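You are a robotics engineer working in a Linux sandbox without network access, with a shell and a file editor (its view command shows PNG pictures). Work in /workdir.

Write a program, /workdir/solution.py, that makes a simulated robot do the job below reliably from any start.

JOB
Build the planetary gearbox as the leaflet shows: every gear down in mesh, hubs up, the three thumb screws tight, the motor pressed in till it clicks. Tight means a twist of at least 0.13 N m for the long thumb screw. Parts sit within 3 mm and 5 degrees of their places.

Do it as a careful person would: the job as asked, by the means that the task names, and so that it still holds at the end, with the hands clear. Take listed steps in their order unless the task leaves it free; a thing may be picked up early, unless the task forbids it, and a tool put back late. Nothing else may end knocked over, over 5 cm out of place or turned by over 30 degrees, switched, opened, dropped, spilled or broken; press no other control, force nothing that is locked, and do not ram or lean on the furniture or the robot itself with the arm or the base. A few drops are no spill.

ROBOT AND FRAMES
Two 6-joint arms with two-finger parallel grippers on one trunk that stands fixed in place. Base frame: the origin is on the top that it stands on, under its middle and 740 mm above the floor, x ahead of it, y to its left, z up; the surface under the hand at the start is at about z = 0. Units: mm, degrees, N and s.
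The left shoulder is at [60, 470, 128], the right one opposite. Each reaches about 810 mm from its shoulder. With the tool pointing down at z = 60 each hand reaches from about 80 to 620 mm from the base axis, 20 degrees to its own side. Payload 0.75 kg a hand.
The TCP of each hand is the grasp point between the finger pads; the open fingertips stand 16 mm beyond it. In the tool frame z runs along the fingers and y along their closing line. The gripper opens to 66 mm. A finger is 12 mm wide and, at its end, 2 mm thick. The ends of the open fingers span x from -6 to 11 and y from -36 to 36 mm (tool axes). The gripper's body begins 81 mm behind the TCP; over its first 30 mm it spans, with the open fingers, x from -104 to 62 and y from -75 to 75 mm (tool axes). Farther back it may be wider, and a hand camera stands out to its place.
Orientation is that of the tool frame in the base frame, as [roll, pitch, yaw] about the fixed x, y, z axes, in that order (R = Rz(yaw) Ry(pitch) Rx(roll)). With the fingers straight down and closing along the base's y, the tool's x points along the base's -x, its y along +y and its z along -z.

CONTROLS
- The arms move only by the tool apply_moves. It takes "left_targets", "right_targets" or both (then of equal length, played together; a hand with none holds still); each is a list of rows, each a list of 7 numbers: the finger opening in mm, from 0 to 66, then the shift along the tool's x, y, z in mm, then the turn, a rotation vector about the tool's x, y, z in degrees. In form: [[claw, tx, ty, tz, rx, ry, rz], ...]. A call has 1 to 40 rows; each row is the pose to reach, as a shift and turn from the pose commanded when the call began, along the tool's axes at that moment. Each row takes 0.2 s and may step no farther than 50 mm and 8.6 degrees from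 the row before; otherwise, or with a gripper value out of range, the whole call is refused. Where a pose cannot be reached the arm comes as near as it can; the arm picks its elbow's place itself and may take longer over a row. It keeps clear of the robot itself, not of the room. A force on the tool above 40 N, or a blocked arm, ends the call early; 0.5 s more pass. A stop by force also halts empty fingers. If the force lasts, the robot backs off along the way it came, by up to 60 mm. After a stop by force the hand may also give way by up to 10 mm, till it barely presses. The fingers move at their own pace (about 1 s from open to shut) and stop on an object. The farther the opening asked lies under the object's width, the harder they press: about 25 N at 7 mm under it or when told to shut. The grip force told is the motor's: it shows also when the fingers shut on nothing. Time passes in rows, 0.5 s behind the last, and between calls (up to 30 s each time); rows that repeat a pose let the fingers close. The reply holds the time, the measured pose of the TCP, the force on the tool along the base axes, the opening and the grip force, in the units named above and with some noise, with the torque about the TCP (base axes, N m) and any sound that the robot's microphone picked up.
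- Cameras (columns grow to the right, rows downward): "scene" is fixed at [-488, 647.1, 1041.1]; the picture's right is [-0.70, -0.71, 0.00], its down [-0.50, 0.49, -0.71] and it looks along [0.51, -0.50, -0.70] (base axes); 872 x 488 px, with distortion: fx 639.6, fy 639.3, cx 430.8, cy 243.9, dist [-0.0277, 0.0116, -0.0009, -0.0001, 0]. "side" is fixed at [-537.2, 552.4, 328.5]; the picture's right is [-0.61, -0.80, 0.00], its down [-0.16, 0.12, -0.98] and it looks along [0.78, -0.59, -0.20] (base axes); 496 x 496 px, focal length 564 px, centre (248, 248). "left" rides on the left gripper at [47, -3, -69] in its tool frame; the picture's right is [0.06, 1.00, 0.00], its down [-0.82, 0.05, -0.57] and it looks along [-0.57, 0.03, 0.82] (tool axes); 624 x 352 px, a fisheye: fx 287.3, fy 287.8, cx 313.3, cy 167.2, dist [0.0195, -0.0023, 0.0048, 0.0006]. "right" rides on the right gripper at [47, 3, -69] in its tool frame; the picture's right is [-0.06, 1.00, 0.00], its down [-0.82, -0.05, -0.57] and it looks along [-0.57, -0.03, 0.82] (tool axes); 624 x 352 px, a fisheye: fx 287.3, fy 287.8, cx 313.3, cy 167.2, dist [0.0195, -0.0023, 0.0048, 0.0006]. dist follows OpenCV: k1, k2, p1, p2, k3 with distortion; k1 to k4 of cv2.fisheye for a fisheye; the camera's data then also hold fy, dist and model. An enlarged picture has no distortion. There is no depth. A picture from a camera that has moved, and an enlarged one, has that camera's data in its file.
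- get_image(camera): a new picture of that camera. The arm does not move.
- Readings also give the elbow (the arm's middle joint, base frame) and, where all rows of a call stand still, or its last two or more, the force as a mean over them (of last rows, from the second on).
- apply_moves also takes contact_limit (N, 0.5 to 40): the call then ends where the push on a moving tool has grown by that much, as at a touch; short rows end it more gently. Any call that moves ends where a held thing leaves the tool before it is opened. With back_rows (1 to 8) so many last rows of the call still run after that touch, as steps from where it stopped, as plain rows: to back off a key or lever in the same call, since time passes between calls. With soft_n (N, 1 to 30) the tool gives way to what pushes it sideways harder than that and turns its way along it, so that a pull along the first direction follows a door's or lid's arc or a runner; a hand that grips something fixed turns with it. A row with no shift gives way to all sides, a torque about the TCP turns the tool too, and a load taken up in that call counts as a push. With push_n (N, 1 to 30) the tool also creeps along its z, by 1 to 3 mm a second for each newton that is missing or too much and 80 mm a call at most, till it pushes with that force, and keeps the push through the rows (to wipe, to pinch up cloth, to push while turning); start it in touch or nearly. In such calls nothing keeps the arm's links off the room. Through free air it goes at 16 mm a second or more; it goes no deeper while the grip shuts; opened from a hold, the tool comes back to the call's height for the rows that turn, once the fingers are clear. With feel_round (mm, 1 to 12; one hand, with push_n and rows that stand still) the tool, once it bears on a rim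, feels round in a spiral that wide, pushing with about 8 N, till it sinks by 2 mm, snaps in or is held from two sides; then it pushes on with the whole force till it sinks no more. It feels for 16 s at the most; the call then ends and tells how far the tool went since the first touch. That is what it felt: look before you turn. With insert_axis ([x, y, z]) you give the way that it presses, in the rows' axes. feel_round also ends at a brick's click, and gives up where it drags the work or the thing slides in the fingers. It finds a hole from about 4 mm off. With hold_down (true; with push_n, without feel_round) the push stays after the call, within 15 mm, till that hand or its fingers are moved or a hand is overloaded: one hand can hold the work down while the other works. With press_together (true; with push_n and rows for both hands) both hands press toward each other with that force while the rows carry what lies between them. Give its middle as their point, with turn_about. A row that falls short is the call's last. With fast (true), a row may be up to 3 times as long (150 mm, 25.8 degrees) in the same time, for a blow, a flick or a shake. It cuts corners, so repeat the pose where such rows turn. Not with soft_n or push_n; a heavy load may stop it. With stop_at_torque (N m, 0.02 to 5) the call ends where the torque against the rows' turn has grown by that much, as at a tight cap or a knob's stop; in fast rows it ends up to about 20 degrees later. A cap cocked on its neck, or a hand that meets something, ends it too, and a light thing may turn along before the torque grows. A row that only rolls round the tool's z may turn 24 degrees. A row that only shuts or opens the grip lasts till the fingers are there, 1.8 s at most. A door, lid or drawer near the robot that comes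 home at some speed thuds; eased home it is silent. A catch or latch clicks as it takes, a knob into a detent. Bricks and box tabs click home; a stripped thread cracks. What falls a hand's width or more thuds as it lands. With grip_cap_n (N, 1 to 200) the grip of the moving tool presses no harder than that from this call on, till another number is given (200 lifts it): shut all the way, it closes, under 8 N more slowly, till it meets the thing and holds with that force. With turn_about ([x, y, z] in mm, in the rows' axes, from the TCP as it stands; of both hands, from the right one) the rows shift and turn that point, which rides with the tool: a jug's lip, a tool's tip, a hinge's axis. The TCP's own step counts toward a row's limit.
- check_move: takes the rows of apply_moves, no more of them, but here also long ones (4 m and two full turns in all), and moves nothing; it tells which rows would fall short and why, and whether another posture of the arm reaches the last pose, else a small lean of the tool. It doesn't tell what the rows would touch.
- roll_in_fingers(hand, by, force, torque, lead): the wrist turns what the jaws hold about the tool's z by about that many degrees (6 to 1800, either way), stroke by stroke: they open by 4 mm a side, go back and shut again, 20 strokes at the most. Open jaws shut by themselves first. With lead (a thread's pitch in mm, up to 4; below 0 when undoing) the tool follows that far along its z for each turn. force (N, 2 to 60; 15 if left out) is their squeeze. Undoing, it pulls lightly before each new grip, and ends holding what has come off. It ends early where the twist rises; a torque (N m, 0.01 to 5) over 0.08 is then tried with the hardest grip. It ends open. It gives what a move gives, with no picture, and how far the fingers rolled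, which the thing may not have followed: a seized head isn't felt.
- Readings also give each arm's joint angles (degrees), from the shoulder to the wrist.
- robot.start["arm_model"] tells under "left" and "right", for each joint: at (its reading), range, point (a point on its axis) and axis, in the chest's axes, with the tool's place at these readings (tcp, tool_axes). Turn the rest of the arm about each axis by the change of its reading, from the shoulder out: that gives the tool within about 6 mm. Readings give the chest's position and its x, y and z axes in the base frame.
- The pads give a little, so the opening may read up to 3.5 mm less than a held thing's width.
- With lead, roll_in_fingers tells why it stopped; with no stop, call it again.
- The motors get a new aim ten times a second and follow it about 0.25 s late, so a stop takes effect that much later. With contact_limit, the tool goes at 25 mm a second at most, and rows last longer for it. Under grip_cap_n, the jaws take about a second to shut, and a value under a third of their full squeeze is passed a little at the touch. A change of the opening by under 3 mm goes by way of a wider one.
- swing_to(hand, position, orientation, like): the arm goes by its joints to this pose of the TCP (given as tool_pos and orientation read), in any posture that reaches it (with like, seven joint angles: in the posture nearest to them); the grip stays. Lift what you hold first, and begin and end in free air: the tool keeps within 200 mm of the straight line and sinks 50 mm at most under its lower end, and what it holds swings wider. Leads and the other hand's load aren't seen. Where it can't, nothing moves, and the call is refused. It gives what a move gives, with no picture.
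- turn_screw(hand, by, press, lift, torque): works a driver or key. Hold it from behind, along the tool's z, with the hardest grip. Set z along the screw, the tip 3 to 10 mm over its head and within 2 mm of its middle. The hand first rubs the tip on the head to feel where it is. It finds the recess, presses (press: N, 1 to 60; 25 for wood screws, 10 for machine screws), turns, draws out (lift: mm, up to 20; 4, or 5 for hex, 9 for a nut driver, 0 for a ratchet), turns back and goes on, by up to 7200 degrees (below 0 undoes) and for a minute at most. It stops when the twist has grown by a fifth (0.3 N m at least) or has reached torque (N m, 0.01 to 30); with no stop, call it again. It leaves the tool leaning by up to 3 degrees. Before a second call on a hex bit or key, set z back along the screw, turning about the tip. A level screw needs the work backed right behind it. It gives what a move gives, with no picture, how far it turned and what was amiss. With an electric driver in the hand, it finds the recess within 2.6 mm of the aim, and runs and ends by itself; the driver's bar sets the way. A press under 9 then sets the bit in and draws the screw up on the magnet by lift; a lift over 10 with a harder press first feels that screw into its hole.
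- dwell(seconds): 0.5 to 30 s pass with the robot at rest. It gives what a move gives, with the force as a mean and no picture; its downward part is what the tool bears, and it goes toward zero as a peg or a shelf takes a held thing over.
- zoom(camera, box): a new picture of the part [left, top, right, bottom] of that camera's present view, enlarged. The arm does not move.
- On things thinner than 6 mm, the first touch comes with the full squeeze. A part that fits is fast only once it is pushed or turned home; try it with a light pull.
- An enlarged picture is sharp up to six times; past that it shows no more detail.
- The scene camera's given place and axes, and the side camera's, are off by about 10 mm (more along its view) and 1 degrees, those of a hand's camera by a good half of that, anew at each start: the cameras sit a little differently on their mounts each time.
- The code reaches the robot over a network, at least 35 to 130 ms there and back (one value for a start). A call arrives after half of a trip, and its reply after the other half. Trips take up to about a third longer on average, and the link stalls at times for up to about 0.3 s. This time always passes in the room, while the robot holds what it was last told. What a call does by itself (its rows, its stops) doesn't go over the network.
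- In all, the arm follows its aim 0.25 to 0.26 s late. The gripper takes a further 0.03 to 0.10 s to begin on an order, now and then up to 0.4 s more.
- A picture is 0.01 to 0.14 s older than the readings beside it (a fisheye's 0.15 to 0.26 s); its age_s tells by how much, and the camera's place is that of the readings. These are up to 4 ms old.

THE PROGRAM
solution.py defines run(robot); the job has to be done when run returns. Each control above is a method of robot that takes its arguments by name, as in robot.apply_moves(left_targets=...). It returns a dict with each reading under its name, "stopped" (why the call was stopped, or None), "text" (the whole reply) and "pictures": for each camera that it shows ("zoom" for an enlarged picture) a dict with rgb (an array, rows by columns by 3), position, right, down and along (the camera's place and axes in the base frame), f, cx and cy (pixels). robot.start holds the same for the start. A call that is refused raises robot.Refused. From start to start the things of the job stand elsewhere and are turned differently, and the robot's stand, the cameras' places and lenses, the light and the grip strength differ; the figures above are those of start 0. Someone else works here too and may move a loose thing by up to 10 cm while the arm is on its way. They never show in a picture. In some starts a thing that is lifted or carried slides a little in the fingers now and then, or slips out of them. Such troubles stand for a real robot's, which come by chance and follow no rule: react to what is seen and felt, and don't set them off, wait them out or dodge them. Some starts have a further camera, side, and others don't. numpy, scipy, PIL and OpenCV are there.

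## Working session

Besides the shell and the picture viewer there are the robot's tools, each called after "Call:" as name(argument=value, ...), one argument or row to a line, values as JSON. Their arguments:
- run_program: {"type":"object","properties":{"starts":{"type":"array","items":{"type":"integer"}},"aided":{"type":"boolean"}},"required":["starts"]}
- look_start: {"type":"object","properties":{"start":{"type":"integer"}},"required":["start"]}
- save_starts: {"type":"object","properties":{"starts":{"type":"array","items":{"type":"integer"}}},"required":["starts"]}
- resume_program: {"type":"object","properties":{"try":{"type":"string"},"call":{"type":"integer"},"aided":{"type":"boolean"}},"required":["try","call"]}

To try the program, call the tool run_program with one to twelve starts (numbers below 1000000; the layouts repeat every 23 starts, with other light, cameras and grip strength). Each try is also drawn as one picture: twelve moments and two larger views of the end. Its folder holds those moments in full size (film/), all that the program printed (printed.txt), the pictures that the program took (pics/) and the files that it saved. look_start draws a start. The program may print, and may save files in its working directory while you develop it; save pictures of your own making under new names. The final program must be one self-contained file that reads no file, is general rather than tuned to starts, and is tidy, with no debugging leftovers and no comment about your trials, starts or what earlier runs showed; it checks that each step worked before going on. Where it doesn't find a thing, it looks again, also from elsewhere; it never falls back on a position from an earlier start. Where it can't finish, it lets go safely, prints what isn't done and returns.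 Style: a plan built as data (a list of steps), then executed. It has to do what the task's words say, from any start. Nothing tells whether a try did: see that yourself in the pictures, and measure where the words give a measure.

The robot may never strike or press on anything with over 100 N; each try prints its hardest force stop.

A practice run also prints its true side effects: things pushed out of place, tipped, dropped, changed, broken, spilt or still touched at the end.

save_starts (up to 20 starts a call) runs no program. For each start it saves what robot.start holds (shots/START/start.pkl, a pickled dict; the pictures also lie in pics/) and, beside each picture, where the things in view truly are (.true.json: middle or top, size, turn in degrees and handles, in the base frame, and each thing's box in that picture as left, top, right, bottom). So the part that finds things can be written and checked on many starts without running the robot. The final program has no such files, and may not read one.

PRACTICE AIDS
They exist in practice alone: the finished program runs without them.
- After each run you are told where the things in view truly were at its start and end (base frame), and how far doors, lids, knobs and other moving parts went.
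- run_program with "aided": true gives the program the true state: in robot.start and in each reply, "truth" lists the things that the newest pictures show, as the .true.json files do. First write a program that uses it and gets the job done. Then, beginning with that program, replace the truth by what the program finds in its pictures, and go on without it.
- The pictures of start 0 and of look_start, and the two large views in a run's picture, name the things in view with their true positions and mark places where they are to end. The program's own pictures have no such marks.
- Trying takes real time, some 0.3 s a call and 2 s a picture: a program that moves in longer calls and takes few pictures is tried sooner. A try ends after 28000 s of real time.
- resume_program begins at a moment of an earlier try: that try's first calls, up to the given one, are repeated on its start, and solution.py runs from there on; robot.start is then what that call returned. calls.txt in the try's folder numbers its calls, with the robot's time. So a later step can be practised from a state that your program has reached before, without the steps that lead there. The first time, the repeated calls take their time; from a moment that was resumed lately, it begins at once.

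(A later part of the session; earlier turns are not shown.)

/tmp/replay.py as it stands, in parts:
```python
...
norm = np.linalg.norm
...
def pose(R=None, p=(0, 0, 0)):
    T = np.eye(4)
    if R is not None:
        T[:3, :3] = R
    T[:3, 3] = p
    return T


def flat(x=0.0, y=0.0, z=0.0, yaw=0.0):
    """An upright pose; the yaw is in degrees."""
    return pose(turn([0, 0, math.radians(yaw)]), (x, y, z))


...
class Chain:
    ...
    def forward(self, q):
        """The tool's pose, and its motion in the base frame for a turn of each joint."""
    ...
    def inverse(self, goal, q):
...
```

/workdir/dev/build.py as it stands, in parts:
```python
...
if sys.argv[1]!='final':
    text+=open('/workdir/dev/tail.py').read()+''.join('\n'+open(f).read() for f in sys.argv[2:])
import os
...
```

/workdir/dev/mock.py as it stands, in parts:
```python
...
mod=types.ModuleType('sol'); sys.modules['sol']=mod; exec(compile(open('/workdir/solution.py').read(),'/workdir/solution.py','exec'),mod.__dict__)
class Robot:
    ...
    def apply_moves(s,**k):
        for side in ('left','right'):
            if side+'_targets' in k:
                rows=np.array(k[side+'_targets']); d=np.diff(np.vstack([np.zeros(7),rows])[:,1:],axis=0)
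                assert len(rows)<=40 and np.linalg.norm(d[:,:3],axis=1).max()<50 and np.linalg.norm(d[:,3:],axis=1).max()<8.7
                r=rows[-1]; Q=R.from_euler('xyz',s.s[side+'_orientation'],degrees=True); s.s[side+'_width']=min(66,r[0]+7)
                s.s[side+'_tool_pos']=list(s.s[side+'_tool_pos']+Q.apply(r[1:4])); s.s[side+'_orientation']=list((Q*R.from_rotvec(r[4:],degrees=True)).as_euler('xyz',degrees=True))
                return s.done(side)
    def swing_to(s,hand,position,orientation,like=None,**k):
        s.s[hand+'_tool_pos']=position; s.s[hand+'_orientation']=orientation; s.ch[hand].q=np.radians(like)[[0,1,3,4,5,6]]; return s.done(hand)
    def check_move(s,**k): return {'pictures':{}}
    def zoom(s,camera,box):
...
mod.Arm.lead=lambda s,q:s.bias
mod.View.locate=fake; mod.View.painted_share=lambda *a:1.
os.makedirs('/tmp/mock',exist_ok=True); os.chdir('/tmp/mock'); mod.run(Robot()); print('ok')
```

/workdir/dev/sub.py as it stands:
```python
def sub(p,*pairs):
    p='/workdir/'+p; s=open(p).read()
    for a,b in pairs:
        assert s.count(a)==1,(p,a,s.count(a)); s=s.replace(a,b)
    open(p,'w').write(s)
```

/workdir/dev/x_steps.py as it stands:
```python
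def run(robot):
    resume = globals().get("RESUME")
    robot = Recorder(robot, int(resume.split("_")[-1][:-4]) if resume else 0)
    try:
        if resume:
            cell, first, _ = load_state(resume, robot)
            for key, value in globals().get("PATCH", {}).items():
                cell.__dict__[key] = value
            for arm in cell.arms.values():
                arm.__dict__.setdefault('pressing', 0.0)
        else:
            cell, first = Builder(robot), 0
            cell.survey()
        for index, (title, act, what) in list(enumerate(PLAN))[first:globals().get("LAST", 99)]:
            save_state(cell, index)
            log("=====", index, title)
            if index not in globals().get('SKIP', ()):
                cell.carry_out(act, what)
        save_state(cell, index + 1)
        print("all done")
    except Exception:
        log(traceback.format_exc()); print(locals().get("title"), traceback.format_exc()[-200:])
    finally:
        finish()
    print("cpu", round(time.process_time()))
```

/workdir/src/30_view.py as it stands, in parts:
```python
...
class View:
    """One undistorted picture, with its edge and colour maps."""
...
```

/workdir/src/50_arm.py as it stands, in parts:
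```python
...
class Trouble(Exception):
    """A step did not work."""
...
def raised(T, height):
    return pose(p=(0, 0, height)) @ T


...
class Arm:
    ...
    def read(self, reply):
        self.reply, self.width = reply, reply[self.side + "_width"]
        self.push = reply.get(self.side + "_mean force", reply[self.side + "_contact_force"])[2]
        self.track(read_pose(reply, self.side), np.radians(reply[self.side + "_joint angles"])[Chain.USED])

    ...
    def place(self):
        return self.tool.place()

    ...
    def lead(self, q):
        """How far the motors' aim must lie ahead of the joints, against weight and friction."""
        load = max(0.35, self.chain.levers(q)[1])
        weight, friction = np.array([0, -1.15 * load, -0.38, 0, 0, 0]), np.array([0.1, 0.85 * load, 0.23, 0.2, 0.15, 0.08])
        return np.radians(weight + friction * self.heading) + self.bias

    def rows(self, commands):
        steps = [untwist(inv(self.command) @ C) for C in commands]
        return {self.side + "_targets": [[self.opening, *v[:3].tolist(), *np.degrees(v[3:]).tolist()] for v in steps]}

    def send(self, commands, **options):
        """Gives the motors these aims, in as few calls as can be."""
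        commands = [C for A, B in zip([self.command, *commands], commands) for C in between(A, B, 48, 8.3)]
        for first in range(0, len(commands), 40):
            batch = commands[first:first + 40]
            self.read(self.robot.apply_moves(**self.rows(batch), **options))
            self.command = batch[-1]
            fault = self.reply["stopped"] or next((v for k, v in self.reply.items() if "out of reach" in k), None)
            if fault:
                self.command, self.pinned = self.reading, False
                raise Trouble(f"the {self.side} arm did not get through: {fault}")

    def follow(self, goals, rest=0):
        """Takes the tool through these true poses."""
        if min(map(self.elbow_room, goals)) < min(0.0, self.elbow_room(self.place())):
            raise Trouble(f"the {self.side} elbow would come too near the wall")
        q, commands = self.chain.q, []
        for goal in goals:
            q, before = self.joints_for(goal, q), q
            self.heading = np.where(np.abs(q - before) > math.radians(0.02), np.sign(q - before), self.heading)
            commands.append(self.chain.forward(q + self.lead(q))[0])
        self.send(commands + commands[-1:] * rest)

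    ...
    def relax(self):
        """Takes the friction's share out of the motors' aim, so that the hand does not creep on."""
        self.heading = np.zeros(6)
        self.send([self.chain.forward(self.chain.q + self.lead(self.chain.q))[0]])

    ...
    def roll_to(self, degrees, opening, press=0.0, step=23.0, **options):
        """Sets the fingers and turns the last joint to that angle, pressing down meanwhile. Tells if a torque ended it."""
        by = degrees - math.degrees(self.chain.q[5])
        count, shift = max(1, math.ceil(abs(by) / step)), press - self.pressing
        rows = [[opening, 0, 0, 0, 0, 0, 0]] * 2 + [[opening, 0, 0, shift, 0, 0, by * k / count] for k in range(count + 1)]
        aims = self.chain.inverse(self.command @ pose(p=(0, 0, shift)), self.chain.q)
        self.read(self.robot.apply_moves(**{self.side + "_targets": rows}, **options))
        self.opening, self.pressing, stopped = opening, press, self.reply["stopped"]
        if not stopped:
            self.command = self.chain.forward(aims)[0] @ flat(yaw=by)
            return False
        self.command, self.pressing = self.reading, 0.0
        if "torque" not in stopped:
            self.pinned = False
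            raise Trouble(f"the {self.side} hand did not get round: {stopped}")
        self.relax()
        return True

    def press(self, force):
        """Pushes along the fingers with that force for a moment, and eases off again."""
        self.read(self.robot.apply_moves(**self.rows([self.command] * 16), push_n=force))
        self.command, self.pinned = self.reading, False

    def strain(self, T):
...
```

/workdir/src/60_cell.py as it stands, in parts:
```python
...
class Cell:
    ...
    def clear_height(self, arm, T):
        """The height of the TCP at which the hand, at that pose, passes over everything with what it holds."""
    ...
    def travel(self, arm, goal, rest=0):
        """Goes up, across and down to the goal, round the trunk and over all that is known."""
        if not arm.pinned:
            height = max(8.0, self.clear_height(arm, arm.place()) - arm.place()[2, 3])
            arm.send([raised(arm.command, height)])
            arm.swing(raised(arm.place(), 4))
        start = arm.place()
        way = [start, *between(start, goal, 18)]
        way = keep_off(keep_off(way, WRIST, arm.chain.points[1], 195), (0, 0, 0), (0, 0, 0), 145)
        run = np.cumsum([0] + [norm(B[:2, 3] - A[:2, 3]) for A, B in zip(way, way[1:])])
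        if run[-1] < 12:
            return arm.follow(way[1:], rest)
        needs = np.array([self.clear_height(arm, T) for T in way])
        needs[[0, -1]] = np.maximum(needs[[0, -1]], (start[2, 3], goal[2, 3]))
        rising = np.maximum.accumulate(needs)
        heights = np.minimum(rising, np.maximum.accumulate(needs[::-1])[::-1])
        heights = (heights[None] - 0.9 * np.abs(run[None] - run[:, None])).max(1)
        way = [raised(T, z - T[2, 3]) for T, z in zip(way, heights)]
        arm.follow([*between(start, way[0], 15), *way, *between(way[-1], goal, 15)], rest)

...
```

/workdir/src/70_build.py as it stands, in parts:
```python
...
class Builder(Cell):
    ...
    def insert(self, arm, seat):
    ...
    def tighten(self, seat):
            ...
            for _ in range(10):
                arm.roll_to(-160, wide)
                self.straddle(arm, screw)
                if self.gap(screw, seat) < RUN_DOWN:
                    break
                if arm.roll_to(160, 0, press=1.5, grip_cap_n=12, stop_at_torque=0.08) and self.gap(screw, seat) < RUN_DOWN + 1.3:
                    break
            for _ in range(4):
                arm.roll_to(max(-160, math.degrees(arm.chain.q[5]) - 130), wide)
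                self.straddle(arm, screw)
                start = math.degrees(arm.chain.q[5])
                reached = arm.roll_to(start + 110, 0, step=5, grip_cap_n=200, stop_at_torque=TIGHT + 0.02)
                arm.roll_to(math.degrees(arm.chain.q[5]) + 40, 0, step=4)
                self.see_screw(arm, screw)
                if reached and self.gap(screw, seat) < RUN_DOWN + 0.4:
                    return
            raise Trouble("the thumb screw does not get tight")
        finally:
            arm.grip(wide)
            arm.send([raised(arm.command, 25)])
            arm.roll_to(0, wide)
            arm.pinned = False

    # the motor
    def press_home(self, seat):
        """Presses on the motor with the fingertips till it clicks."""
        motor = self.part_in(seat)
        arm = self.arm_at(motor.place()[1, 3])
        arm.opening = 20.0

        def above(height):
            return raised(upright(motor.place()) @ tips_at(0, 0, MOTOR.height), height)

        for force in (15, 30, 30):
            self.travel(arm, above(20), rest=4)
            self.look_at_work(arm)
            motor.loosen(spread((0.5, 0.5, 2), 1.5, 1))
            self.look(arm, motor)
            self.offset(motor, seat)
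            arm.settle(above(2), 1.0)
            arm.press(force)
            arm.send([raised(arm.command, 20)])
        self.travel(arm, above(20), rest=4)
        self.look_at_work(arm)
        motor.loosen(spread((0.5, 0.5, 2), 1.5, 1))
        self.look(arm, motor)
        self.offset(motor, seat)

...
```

```bash
cd /workdir; cat > /tmp/e7.py <<'EOF'
import sys; sys.path.insert(0,'/workdir/dev')
from sub import sub
sub('src/50_arm.py',
('''        aims = self.chain.inverse(self.command @ pose(p=(0, 0, shift)), self.chain.q)
''',''),
('''        self.opening, self.pressing, stopped = opening, press, self.reply["stopped"]
        if not stopped:
            self.command = self.chain.forward(aims)[0] @ flat(yaw=by)
            return False
        self.command, self.pressing = self.reading, 0.0
        if "torque" not in stopped:
            self.pinned = False
            raise Trouble(f"the {self.side} hand did not get round: {stopped}")
        self.relax()
        return True
''','''        self.command, self.opening, self.pressing = self.command @ flat(z=shift, yaw=by), opening, press
        stopped = self.reply["stopped"]
        if stopped:
            self.halted()
            if "torque" not in stopped:
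                raise Trouble(f"the {self.side} hand did not get round: {stopped}")
        return bool(stopped)
'''),
('''                self.command, self.pinned = self.reading, False
                raise''','''                self.halted()
                raise'''),
('''    def follow(self''','''    def halted(self):
        """After a stop the arm holds itself where it is, and rows count from there."""
        self.command, self.heading, self.pressing, self.pinned = self.reading, np.zeros(6), 0.0, False
        self.bias = self.bias - self.lead(self.chain.q)

    def rise_to(self, height):
        for _ in range(4):
            if self.place()[2, 3] < height - 4:
                self.send([raised(self.command, height - self.place()[2, 3])])

    def follow(self'''),
('''        """Pushes along the fingers with that force for a moment, and eases off again."""
        self.read(self.robot.apply_moves(**self.rows([self.command] * 16), push_n=force))
        self.command, self.pinned = self.reading, False
''','''        """Pushes along the fingers with that force for a moment."""
        self.read(self.robot.apply_moves(**self.rows([self.command] * 16), push_n=force))
        self.halted()
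'''))
sub('src/60_cell.py',('''            height = max(8.0, self.clear_height(arm, arm.place()) - arm.place()[2, 3])
            arm.send([raised(arm.command, height)])
''','''            arm.rise_to(max(arm.place()[2, 3] + 8, self.clear_height(arm, arm.place())))
'''))
sub('src/70_build.py',
("arm.roll_to(max(-160, math.degrees(arm.chain.q[5]) - 130), wide)","arm.roll_to(min(0.0, math.degrees(arm.chain.q[5])), wide)"),
('''            arm.send([raised(arm.command, 25)])
            arm.roll_to(0, wide)
            arm.pinned = False
''','''            arm.rise_to(arm.place()[2, 3] + 25)
            arm.roll_to(0, wide)
'''),
('''            arm.send([raised(arm.command, 20)])
''',''))
sub('dev/mock.py',("assert len(rows)<=40 and np.linalg.norm(d[:,:3],axis=1).max()<50 and np.linalg.norm(d[:,3:],axis=1).max()<8.7",
"assert len(rows)<=40 and np.linalg.norm(d[:,:3],axis=1).max()<50 and np.linalg.norm(d[:,3:5],axis=1).max()<8.7 and abs(d[:,5]).max()<24\n                if not rows[:,4:6].any(): s.ch[side].q=s.ch[side].q+np.radians([0,0,0,0,0,rows[-1,6]])\n                s.s['stopped']='torque' if k.get('stop_at_torque',0)>.1 else None"),
("def swing_to(s,hand,position,orientation,like=None,**k):\n","def swing_to(s,hand,position,orientation,like=None,**k):\n        s.s['stopped']=None\n"),
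("mod.View.locate=fake;","mod.RUN_DOWN=5; mod.View.locate=fake;"))
EOF
python3 /tmp/e7.py; python3 dev/build.py dev dev/x_steps.py; time python3 dev/mock.py; grep -c . /tmp/mock/log.txt; grep "TROUBLE\|Error" /tmp/mock/log.txt | head; tail -5 /tmp/mock/log.txt | cut -c1-200
```

```text
/workdir/solution.py 1785 lines
the motor into the lid            ~~~~~~~~~~~~~~~~^^^^^^^^^^^^^^^^^
  File "/workdir/solution.py", line 1332, in choose_grip
    raise Trouble(f"the {part.kind.name} is out of reach")
sol.Trouble: the motor is out of reach

cpu 24
ok
420
[466 0s]   TROUBLE in pick : the motor is out of reach
[467 0s]   TROUBLE in pick : the motor is out of reach
[468 0s]   TROUBLE in pick : the motor is out of reach
[469 0s]   TROUBLE in pick : the motor is out of reach
[470 0s]   TROUBLE in pick : the motor is out of reach
                       ~~~~~~~~~~~~~~~~^^^^^^^^^^^^^^^^^
  File "/workdir/solution.py", line 1332, in choose_grip
    raise Trouble(f"the {part.kind.name} is out of reach")
sol.Trouble: the motor is out of reach

real	0m19.643s
user	0m22.719s
sys	0m1.429s
```

```bash
cd /workdir; wc -l src/*.py; cat src/70_build.py
```

```text
   89 src/00_head.py
   94 src/10_shape.py
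  221 src/20_models.py
  246 src/30_view.py
  147 src/40_belief.py
  225 src/50_arm.py
  229 src/60_cell.py
  311 src/70_build.py
   23 src/80_plan.py
 1585 total

# ---------------------------------------------------------------- picking up and putting in

@dataclass
class Seat:
    """Where a part belongs, in the frame of the part that it sits on."""
    kind: Kind
    on: Kind
    at: tuple
    gates: tuple        # how high over its seat the part is when it meets each thing that guides it
    yaw: float = 0.0
    mesh: int = 0       # how far a gear must be turned for each degree that its carrier stands turned
    slack: float = 1.5  # how high over its seat it may be let go


AIMS = ((0, 0, 0), (0, 0, 0), (0.7, 0, 5), (-0.35, 0.6, -5), (-0.35, -0.6, 10), (0, 0, -10))
TIGHT, RUN_DOWN = 0.13, -4.1


class Builder(Cell):
    """Moves parts from the table into the gearbox."""

    # seats

    def last(self, kind):
        return next(p for p in reversed(self.built) if p.kind is kind)

    def part_in(self, seat):
        spot = carry(self.last(seat.on).place(), seat.at)
        return min((p for p in self.built if p.kind is seat.kind), key=lambda p: norm(p.place()[:3, 3] - spot))

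    def poses_in(self, seat):
        """The poses that the part may have in its seat, in the frame of the part under it."""
        carrier = yaw_of(self.belief.between(self.stand, self.last(seat.on))[0])
        yaw = seat.yaw + wrap(seat.mesh * carrier, 30)
        return [flat(*seat.at, yaw + a) for a in np.arange(0, 359, seat.kind.shape.period or 15)]

    def offset(self, part, seat):
        """How the part stands off its seat: the shift, and the tilt."""
        T = self.belief.between(self.last(seat.on), part)[0]
        return T[:3, 3] - seat.at, tilt_of(T)

    def gap(self, part, seat):
        return self.offset(part, seat)[0][2]

    # picking up

    @staticmethod
    def grips(kind):
        """The tool's poses, in the part's frame, at which it can be held."""
        away, z = kind.grip
        angles = range(kind.grip_start, 360, kind.grip_step)
        if away:
            return [tips_at(*polar(away, a), z, a + side) for a in angles for side in (-90, 90)]
        return [tips_at(0, 0, z, a, kind.lean) for a in angles]

    def crowding(self, part, T):
        """How far the open fingers, at that pose, would reach into the other loose parts."""
        tips = carry(T, [TIP + (0, side * (part.kind.width / 2 + 10), 0) for side in (-1, 1)])
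        others = [p for p in self.loose if p is not part and p.place()[2, 3] + p.kind.height > tips[0, 2] - 2]
        return sum(max(0.0, p.kind.radius + 8 - norm(tip[:2] - p.place()[:2, 3])) for p in others for tip in tips)

    def choose_grip(self, arm, part, seat):
        """The least awkward grip, and the way that the hand then faces over the seat."""
        base, options = raised(self.last(seat.on).place(), seat.gates[0] + 15), []
        for grip in self.grips(part.kind):
            take = upright(part.place()) @ grip
            put = min((base @ T @ grip for T in self.poses_in(seat)), key=arm.strain)
            cost = arm.strain(raised(take, 60)) + 2 * arm.strain(put) + (12 * self.crowding(part, take)) ** 2
            options.append((cost, grip, take, put))
        for _, grip, take, put in sorted(options, key=lambda option: option[0])[:12]:
            if arm.reaches([raised(take, 60), take]) and arm.reaches([put, raised(put, -seat.gates[0] - 15)]):
                return grip, facing_of(put)
        raise Trouble(f"the {part.kind.name} is out of reach")

    def resight(self, arm, part):
        """Sees a loose part anew. One that is gone from its place is forgotten."""
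        for doubt in (spread((1, 1, 0.3), 0.3, 1.5), spread((7, 7, 1), 0.5, 20)):
            part.loosen(doubt)
            if self.look(arm, part):
                return
        self.loose.remove(part)
        raise Trouble(f"the {part.kind.name} is no longer where it was")

    def pick(self, part, seat):
        kind, arm = part.kind, self.arm_at(part.place()[1, 3])
        self.homes[kind] = upright(part.place())
        grip, arm.facing = self.choose_grip(arm, part, seat)
        over = kind.height - kind.grip[1]
        arm.opening = min(66.0, kind.width + 14)
        self.travel(arm, raised(upright(part.place()) @ grip, over + 22), rest=4)
        self.resight(arm, part)
        arm.settle(raised(upright(part.place()) @ grip, over + 2), 1.2, rest=4)
        self.resight(arm, part)
        self.homes[kind] = upright(part.place())
        goal = raised(self.homes[kind] @ grip, 0.4)
        arm.settle(goal, 0.8, height=0.6, tries=6)
        if norm(arm.miss(goal)) > 2.5:
            raise Trouble(f"the fingers did not get round the {kind.name}")
        arm.grip(kind.width - 12, grip_cap_n=200)
        self.loose.remove(part)
        if kind.holder:
            self.holders.append((carry(part.place(), (0, 0, kind.holder[1])), kind.holder[0]))
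        arm.held = part
        part.hang_on(arm.tool)
        part.loosen(spread((0.7, 0.7, 0.3), 1, 2), about=inv(part.local)[:3] @ np.r_[TIP, 1])
        draw = kind.holder[1] + kind.below if kind.holder else 0
        arm.move(raised(arm.place(), draw + 12), rest=4, step=8)
        self.inspect(arm)
        return arm

    def inspect(self, arm):
        """Sees how the part sits in the fingers."""
        part = arm.held
        if arm.holds():
            for doubt in (spread(0.3, 0.7, 0.5), spread(2.5, 5, 6), spread(4, 10, 10)):
                part.loosen(doubt, about=inv(part.local)[:3] @ np.r_[TIP, 1])
                if self.look(arm, part, 1.1):
                    return
        raise Trouble(f"the {part.kind.name} is not to be seen in the fingers")

    # putting in

    def goal_in(self, arm, seat, aim=(0, 0, 0)):
        """The tool's pose at which the held part sits in its seat, or is shifted and turned a little from there."""
        base, aside = self.last(seat.on).place(), flat(*aim[:2], 0, aim[2] if seat.mesh else 0)
        return min((base @ T @ aside @ inv(arm.held.local) for T in self.poses_in(seat)),
                   key=lambda T: abs(wrap(facing_of(T) - arm.facing)))

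    def lower(self, arm, seat):
        """Lowers the held part past one guide after the other; tells whether it got past them."""
        free = arm.push
        for depth in [gate - 7 for gate in seat.gates if gate > 12] + [-2.5]:
            for _ in range(4):
                arm.sink(self.gap(arm.held, seat) - depth)
                if self.gap(arm.held, seat) < depth + (3 if depth > 0 else 1.5) or arm.push > free + 3.5:
                    break
            if depth > 0 and self.gap(arm.held, seat) > depth + 4:
                return False
        return True

    def insert(self, arm, seat):
        part = arm.held
        for aim in AIMS:
            self.travel(arm, raised(self.goal_in(arm, seat), seat.gates[0] + 9), rest=4)
            self.inspect(arm)
            self.look_at_work(arm)
            arm.settle(raised(self.goal_in(arm, seat, aim), seat.gates[0] + 3), 0.45, part.local[:3, 3])
            if self.lower(arm, seat):
                self.inspect(arm)
                self.look_at_work(arm)
                if self.gap(part, seat) < seat.slack:
                    return
        raise Trouble(f"the {seat.kind.name} does not go in")

    def let_go(self, arm, parent):
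        part, arm.held = arm.held, None
        part.hang_on(parent)
        (self.built if parent else self.loose).append(part)
        part.loosen(spread(0.7, 1, 3 if part.kind.shape.period < 100 else 1.5))
        arm.grip(part.kind.width + 6)
        arm.move(raised(arm.place(), part.kind.height - part.kind.grip[1] + 14), rest=4, step=6)
        return part

    def sits(self, arm, part, seat):
        """Looks whether the part sits in its seat. If not, it counts as loose again, or as not yet found."""
        seen = False
        for doubt in (spread(0.1, 0.1, 0.1), spread(2.5, 4, 10), spread(5, 8, 30)):
            part.loosen(doubt)
            seen = seen or self.look(arm, part, 1.1 if part.kind.radius > 28 else 1.25)
            if seen:
                break
        shift, tilt = self.offset(part, seat)
        if seen and shift[2] < seat.slack and norm(shift[:2]) < 2.5 and tilt < 4:
            return True
        self.built.remove(part)
        if seen:
            part.hang_on(None)
            self.loose.append(part)
        return False

    def fit_part(self, seat):
        arm = self.pick(self.find(seat.kind), seat)
        self.insert(arm, seat)
        part = self.let_go(arm, self.last(seat.on))
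        seated = self.sits(arm, part, seat)
        self.look_at_work(arm)
        if not seated:
            raise Trouble(f"the {seat.kind.name} does not sit in its place")

    # the thumb screws

    def over_screw(self, arm, screw, depth, facing=None):
        """The tool's pose with its axis on the screw's and the fingertips that far down its head."""
        facing = facing_of(arm.place()) if facing is None else facing
        return tips_at(*carry(screw.place(), (0, 0, SCREW.height - depth)), facing) @ pose(p=(TIP[0] - 0.3, 0, 0))

    def see_screw(self, arm, screw):
        for doubt in (spread((0.4, 0.4, 0.7), 0.2, 20), spread(2.5, 0.5, 20)):
            screw.loosen(doubt)
            if self.look(arm, screw):
                return
        raise Trouble("the thumb screw is not to be seen")

    def straddle(self, arm, screw):
        """Brings the open fingers round the screw's head, as deep as the lid's frame allows."""
        self.see_screw(arm, screw)
        room = self.belief.between(self.last(LID), screw)[0][2, 3] + SCREW.height - LID.height
        x, y, z = carry(inv(arm.place()) @ screw.place(), (0, 0, SCREW.height))
        if not (-1.2 < x < 2.2 and abs(y) < 1.4 and 4 < TIP[2] - z < room + 1.5):
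            arm.settle(self.over_screw(arm, screw, min(7.0, room)), 0.6, height=0.8, tries=8)
            arm.relax()

    def tighten(self, seat):
        """Runs the screw down with a light grip, then turns it with the hardest grip till the twist is reached."""
        screw = self.part_in(seat)
        arm = self.arm_at(screw.place()[1, 3])
        wide = arm.opening = SCREW.width + 5.5
        self.travel(arm, self.over_screw(arm, screw, -15, -30 * arm.sign), rest=4)
        self.look_at_work(arm)
        try:
            for _ in range(10):
                arm.roll_to(-160, wide)
                self.straddle(arm, screw)
                if self.gap(screw, seat) < RUN_DOWN:
                    break
                if arm.roll_to(160, 0, press=1.5, grip_cap_n=12, stop_at_torque=0.08) and self.gap(screw, seat) < RUN_DOWN + 1.3:
                    break
            for _ in range(4):
                arm.roll_to(min(0.0, math.degrees(arm.chain.q[5])), wide)
                self.straddle(arm, screw)
                start = math.degrees(arm.chain.q[5])
                reached = arm.roll_to(start + 110, 0, step=5, grip_cap_n=200, stop_at_torque=TIGHT + 0.02)
                arm.roll_to(math.degrees(arm.chain.q[5]) + 40, 0, step=4)
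                self.see_screw(arm, screw)
                if reached and self.gap(screw, seat) < RUN_DOWN + 0.4:
                    return
            raise Trouble("the thumb screw does not get tight")
        finally:
            arm.grip(wide)
            arm.rise_to(arm.place()[2, 3] + 25)
            arm.roll_to(0, wide)

    # the motor

    def press_home(self, seat):
        """Presses on the motor with the fingertips till it clicks."""
        motor = self.part_in(seat)
        arm = self.arm_at(motor.place()[1, 3])
        arm.opening = 20.0

        def above(height):
            return raised(upright(motor.place()) @ tips_at(0, 0, MOTOR.height), height)

        for force in (15, 30, 30):
            self.travel(arm, above(20), rest=4)
            self.look_at_work(arm)
            motor.loosen(spread((0.5, 0.5, 2), 1.5, 1))
            self.look(arm, motor)
            self.offset(motor, seat)
            arm.settle(above(2), 1.0)
            arm.press(force)
        self.travel(arm, above(20), rest=4)
        self.look_at_work(arm)
        motor.loosen(spread((0.5, 0.5, 2), 1.5, 1))
        self.look(arm, motor)
        self.offset(motor, seat)

    # troubles

    def put_back(self, arm):
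        """Sets the held part down where it was taken from."""
        part, kind = arm.held, arm.held.kind
        goal = min((self.homes[kind] @ flat(yaw=a) @ inv(part.local) for a in np.arange(0, 359, kind.shape.period or 15)),
                   key=arm.strain)
        draw = kind.holder[1] + kind.below if kind.holder else 0
        self.travel(arm, raised(goal, draw + 12), rest=4)
        arm.settle(raised(goal, draw + 4), 0.8, part.local[:3, 3])
        free = arm.push
        for _ in range(4):
            arm.sink(arm.miss(goal)[2] + 2)
            if arm.push > free + 3.5 or arm.miss(goal)[2] < -1:
                break
        self.let_go(arm, None)

    def recover(self, seat):
        """Empties the hands after a trouble. Tells whether the part has slipped out of them into its seat."""
        for arm in self.arms.values():
            if arm.held and arm.holds():
                self.put_back(arm)
            elif arm.held:
                base = self.last(seat.on)
                over_seat = norm(self.offset(arm.held, seat)[0][:2]) < 25
                part = self.let_go(arm, base)
                self.homes[part.kind] = flat(*part.place()[:2, 3], self.homes[part.kind][2, 3])
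                if not over_seat:
                    self.built.remove(part)
                    continue
                part.local = min(self.poses_in(seat), key=lambda T: abs(wrap(yaw_of(T) - yaw_of(part.local))))
                return self.sits(arm, part, seat)
        return False

    def carry_out(self, act, seat, tries=5):
        for left in reversed(range(tries)):
            try:
                return act(self, seat)
            except Trouble:
                if self.recover(seat):
                    return None
                if not left:
                    raise
```

```bash
cd /workdir; cat src/80_plan.py; cat dev/x_steps.py; cat dev/tail.py; cat /tmp/x_res.py
```

```text
# ---------------------------------------------------------------- the plan

SCREW_SEATS = [Seat(SCREW, LID, (*leg, -51), (85.6, 54, 29), slack=3) for leg in LEGS]
MOTOR_SEAT = Seat(MOTOR, LID, (0, 0, 34.6), (14, 10.4), slack=9)

PLAN = [
    ("the bearing into the stand", Builder.fit_part, Seat(BEARING, STAND, (0, 0, 36.7), (3.4,), slack=2.2)),
    ("the blue carrier into the bearing", Builder.fit_part, Seat(BLUE, STAND, (0, 0, 18.6), (26.3,), 60)),
    ("the lower ring gear onto the stand", Builder.fit_part, Seat(RING, STAND, (0, 0, 32.2), (3.2,))),
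    *[(f"planet gear {n} onto the blue carrier", Builder.fit_part, Seat(PLANET, BLUE, (*pin, 32.8), (15.2,), 15, -3))
      for n, pin in enumerate(PINS, 1)],
    ("the green carrier between the planets", Builder.fit_part, Seat(GREEN, BLUE, (0, 0, 32.8), (8.8,), 0, 3)),
    ("the upper ring gear onto the lower", Builder.fit_part, Seat(RING, STAND, (0, 0, 57.1), (3.2,))),
    *[(f"planet gear {n} onto the green carrier", Builder.fit_part, Seat(PLANET, GREEN, (*pin, 24.8), (15.2,), 15, -3))
      for n, pin in enumerate(PINS, 4)],
    ("the sun gear between the planets", Builder.fit_part, Seat(SUN, GREEN, (0, 0, 24.8), (8.8,), 0, 3)),
    ("the lid onto the ring gears", Builder.fit_part, Seat(LID, STAND, (0, 0, 81.9), (4,))),
    *[(f"thumb screw {n} through the lid", Builder.fit_part, seat) for n, seat in enumerate(SCREW_SEATS, 1)],
    *[(f"thumb screw {n} tight", Builder.tighten, seat) for n, seat in enumerate(SCREW_SEATS, 1)],
    ("the motor into the lid", Builder.fit_part, MOTOR_SEAT),
    ("the motor pressed home", Builder.press_home, MOTOR_SEAT),
]
def run(robot):
    resume = globals().get("RESUME")
    robot = Recorder(robot, int(resume.split("_")[-1][:-4]) if resume else 0)
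    try:
        if resume:
            cell, first, _ = load_state(resume, robot)
            for key, value in globals().get("PATCH", {}).items():
                cell.__dict__[key] = value
            for arm in cell.arms.values():
                arm.__dict__.setdefault('pressing', 0.0)
        else:
            cell, first = Builder(robot), 0
            cell.survey()
        for index, (title, act, what) in list(enumerate(PLAN))[first:globals().get("LAST", 99)]:
            save_state(cell, index)
            log("=====", index, title)
            if index not in globals().get('SKIP', ()):
                cell.carry_out(act, what)
        save_state(cell, index + 1)
        print("all done")
    except Exception:
        log(traceback.format_exc()); print(locals().get("title"), traceback.format_exc()[-200:])
    finally:
        finish()
    print("cpu", round(time.process_time()))


# ================================================================ development harness
import os, pickle, sys, time, traceback
np.set_printoptions(precision=2, suppress=True, linewidth=200)
DEV = dict(call=0, t=0.0, log=None, overlay=False, n=0, truth=None)


def log(*a):
    if DEV["log"] is None:
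        DEV["log"] = open("log.txt", "w")
    print(f"[{DEV['call']} {DEV['t']:.0f}s]", *a, file=DEV["log"], flush=True)


class Recorder:
    def __init__(self, robot, first=0):
        self.robot, self.start, self.Refused = robot, robot.start, robot.Refused
        self.file = open("calls.pkl", "wb")
        DEV["call"] = first
        pickle.dump(("start", first, dict(robot.start)), self.file)

    def __getattr__(self, name):
        def call(**k):
            try:
                reply = getattr(self.robot, name)(**k)
            except self.Refused as e:
                log("REFUSED", name, e)
                pickle.dump((name, k, str(e)), self.file); self.file.flush()
                raise
            DEV["call"] += 1
            DEV["t"] = reply.get("t", DEV["t"])
            slim = dict(reply)
            slim["pictures"] = {c: {**p, "rgb": cv2.imencode(".png", p["rgb"], [cv2.IMWRITE_PNG_COMPRESSION, 1])[1]} for c, p in reply.get("pictures", {}).items()}
            pickle.dump((name, k, slim), self.file); self.file.flush()
            note(name, k, reply)
            return reply
        return call


def note(name, k, reply):
    odd = {key: v for key, v in reply.items() if not key.startswith(("left_", "right_", "chest")) and key not in ("text", "t", "pictures", "truth") and v and "allow a turn" not in key}
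    if odd and name not in ("zoom",):
        log("   *", name, str(odd)[:500])


class Dumper(pickle.Pickler):
    def persistent_id(self, obj):
        if type(obj).__name__ in ("Recorder", "Replay"):
            return "robot"
        if isinstance(obj, (type, Kind)) or callable(obj):
            for name, value in globals().items():
                if value is obj and (isinstance(obj, Kind) or getattr(obj, "__module__", None) == Kind.__module__):
                    return name


def load_state(path, robot):
    class Loader(pickle.Unpickler):
        def persistent_load(self, name):
            return robot if name == "robot" else globals()[name]
    return Loader(open(path, "rb")).load()


def save_state(cell, index):
    with open(f"state_{index:02d}_{DEV['call']}.pkl", "wb") as f:
        Dumper(f).dump((cell, index, DEV["call"]))


def ypr(T):
    return f"{T[:3, 3]} yaw {yaw_of(T):.1f} tilt {np.degrees(turn_vector(flat(yaw=-yaw_of(T))[:3, :3] @ T[:3, :3]))[:2]}"


def overlay(v, shape, T, others, sc=1.0, gam=.7):
    im = cv2.resize((255 * (v.rgb / v.rgb.max()) ** gam).astype('uint8')[..., ::-1], None, fx=sc, fy=sc, interpolation=cv2.INTER_CUBIC)
    _, P, t = v.samples(shape, T, others)
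    if len(P) > 1:
        px, n, _ = v.normals(T, P, t); off, w = v.candidates(px, n, 3); g = (w * np.exp(-.5 * off ** 2)).max(1)
        for p, gg in zip((px + .5) * sc - .5, g):
            cv2.circle(im, (int(p[0] * 8), int(p[1] * 8)), 8, (0, 255, 0) if gg > .35 else (255, 0, 255), -1, cv2.LINE_AA, 3)
    return im


_locate = View.locate
def locate(self, shape, T, covariance, others=()):
    t0 = time.process_time()
    fit = _locate(self, shape, T, covariance, others)
    name = next((k.name for k in (STAND, *LOOSE) if k.shape is shape), "fingers")
    d = untwist(inv(T) @ fit.T)
    log(f"      fit {name}: {fit.score:.2f} n{fit.count} paint {self.painted_share(shape, fit.T, others):.1f} d {d[:3]} {np.degrees(d[3:])} "
        f"chi {math.sqrt(d @ np.linalg.solve(covariance, d)):.1f} f{self.f:.0f} {time.process_time() - t0:.1f}s")
    if DEV["overlay"] is True or DEV["overlay"] and DEV["overlay"][0] <= DEV["call"] <= DEV["overlay"][1]:
        os.makedirs("ov", exist_ok=True); DEV["n"] += 1
        cv2.imwrite(f"ov/{DEV['call']:04d}_{DEV['n']:03d}_{name.split()[0]}.jpg", overlay(self, shape, fit.T, others))
    return fit
View.locate = locate


def traced(cls, name, after=None):
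    plain = getattr(cls, name)
    def call(self, *a, **k):
        try:
            out = plain(self, *a, **k)
        except Trouble as e:
            if DEV.get("trouble") is not e:
                log("  TROUBLE in", name, ":", e)
            DEV["trouble"] = e
            raise
        if after:
            log(" ", name, after(self, out, *a, **k))
        return out
    setattr(cls, name, call)


def force(arm):
    return np.array(arm.reply.get(arm.side + "_mean force", arm.reply[arm.side + "_contact_force"]))

traced(Arm, "arrive", lambda arm, out, goal, *a, **k: f"  miss {arm.miss(goal)} turn {np.degrees(turn_vector(arm.place()[:3, :3] @ goal[:3, :3].T))} F {force(arm)}")
traced(Arm, "sink", lambda arm, out, depth, *a, **k: f"{depth:.1f} tips {carry(arm.place(), TIP)} F {force(arm)}")
traced(Arm, "grip", lambda arm, out, *a, **k: f"{a} width {arm.width} force {arm.reply[arm.side + '_grip_force']} tips {carry(arm.place(), TIP)} F {force(arm)}")
traced(Arm, "roll_to", lambda arm, out, *a, **k: f"{a} {out} q6 {math.degrees(arm.chain.q[5]):.1f} axis {carry(arm.place(), (0, 0, 16))} F {force(arm)} T {arm.reply[arm.side + '_torque'][2]} w {arm.width} g {arm.reply[arm.side + '_grip_force']}")
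traced(Arm, "press", lambda arm, out, *a, **k: f"{a} tips {carry(arm.place(), TIP)} F {force(arm)}")
traced(Builder, "see_screw", lambda b, out, arm, screw: f"head in tool {carry(inv(arm.place()) @ screw.place(), (0, 0, 107))} in lid {b.belief.between(b.last(LID), screw)[0][:3, 3]}")
for _name in ("pick", "insert", "tighten", "press_home", "fit_part", "look_at_work", "find"):
    traced(Builder, _name)
traced(Builder, "recover", lambda b, out, seat: out)
traced(Builder, "sits", lambda b, out, *a: out)
traced(Cell, "travel", lambda cell, out, arm, goal, *a, **k: f"{arm.side} to {carry(goal, TIP)} yaw {yaw_of(goal @ DOWN):.0f} miss {arm.miss(goal)}")
traced(Cell, "survey", lambda cell, out: "".join(f"\n      {p.kind.name} {ypr(p.place())}" for p in cell.built + cell.loose))
traced(Cell, "gauge_camera", lambda cell, out, arm: f"{untwist(inv(arm.mount) @ arm.camera.local) * [1, 1, 1, 57.3, 57.3, 57.3]}")
traced(Cell, "gauge_arm", lambda cell, out, arm: f"{np.degrees(arm.chain.errors)} cam {untwist(inv(arm.mount) @ arm.camera.local) * [1, 1, 1, 57.3, 57.3, 57.3]} stand {ypr(cell.stand.place())}")


VIEWS = []
_picture = Arm.picture
def picture(self, *a, **k):
    view = _picture(self, *a, **k)
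    view.record = dict(call=DEV["call"], side=self.side, camera=self.camera.place(), tool=self.place(), width=self.width, fits=[],
                       held=self.held.kind.name if self.held else None)
    VIEWS.append(view.record)
    return view
Arm.picture = picture

_observe = Cell.observe
def observe(self, arm, view, part, *a, **k):
    seen = _observe(self, arm, view, part, *a, **k)
    names = {id(kind.shape): kind.name for kind in (STAND, *LOOSE)}
    view.record["fits"].append(dict(kind=part.kind.name, slot=part.slots.start, seen=seen, held=part is arm.held, built=part in self.built,
                                    T=inv(arm.camera.place()) @ part.place(), camera=arm.camera.place(), stand=self.stand.place() if self.stand else None,
                                    others=[(names.get(id(o[0]), "other"), *o[1:]) for o in self.screens(arm, part.place(), part)]))
    return seen
Cell.observe = observe


def finish():
    pickle.dump(VIEWS, open("views.pkl", "wb"))

_offset = Builder.offset
def offset(self, part, seat):
    out = _offset(self, part, seat)
    text = f"{part.kind.name} {out[0]} tilt {out[1]:.1f} turn {wrap(yaw_of(self.belief.between(self.last(seat.on), part)[0]) - yaw_of(self.poses_in(seat)[0]), seat.kind.shape.period or 1):.1f}"
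    if DEV.get("offset") != text:
        log("  offset", text)
    DEV["offset"] = text
    return out
Builder.offset = offset
traced(Builder, "inspect", lambda b, out, arm: f"width {arm.width} tips in part {carry(inv(arm.held.local), TIP)} {ypr(DOWN @ arm.held.local)}")
traced(Builder, "resight", lambda b, out, arm, part: ypr(part.place()))
RESUME="/workdir/runs/018_start1/state_15_467.pkl"; LAST=20; PATCH={"homes":{SCREW:np.array([130.,-345])}}
```

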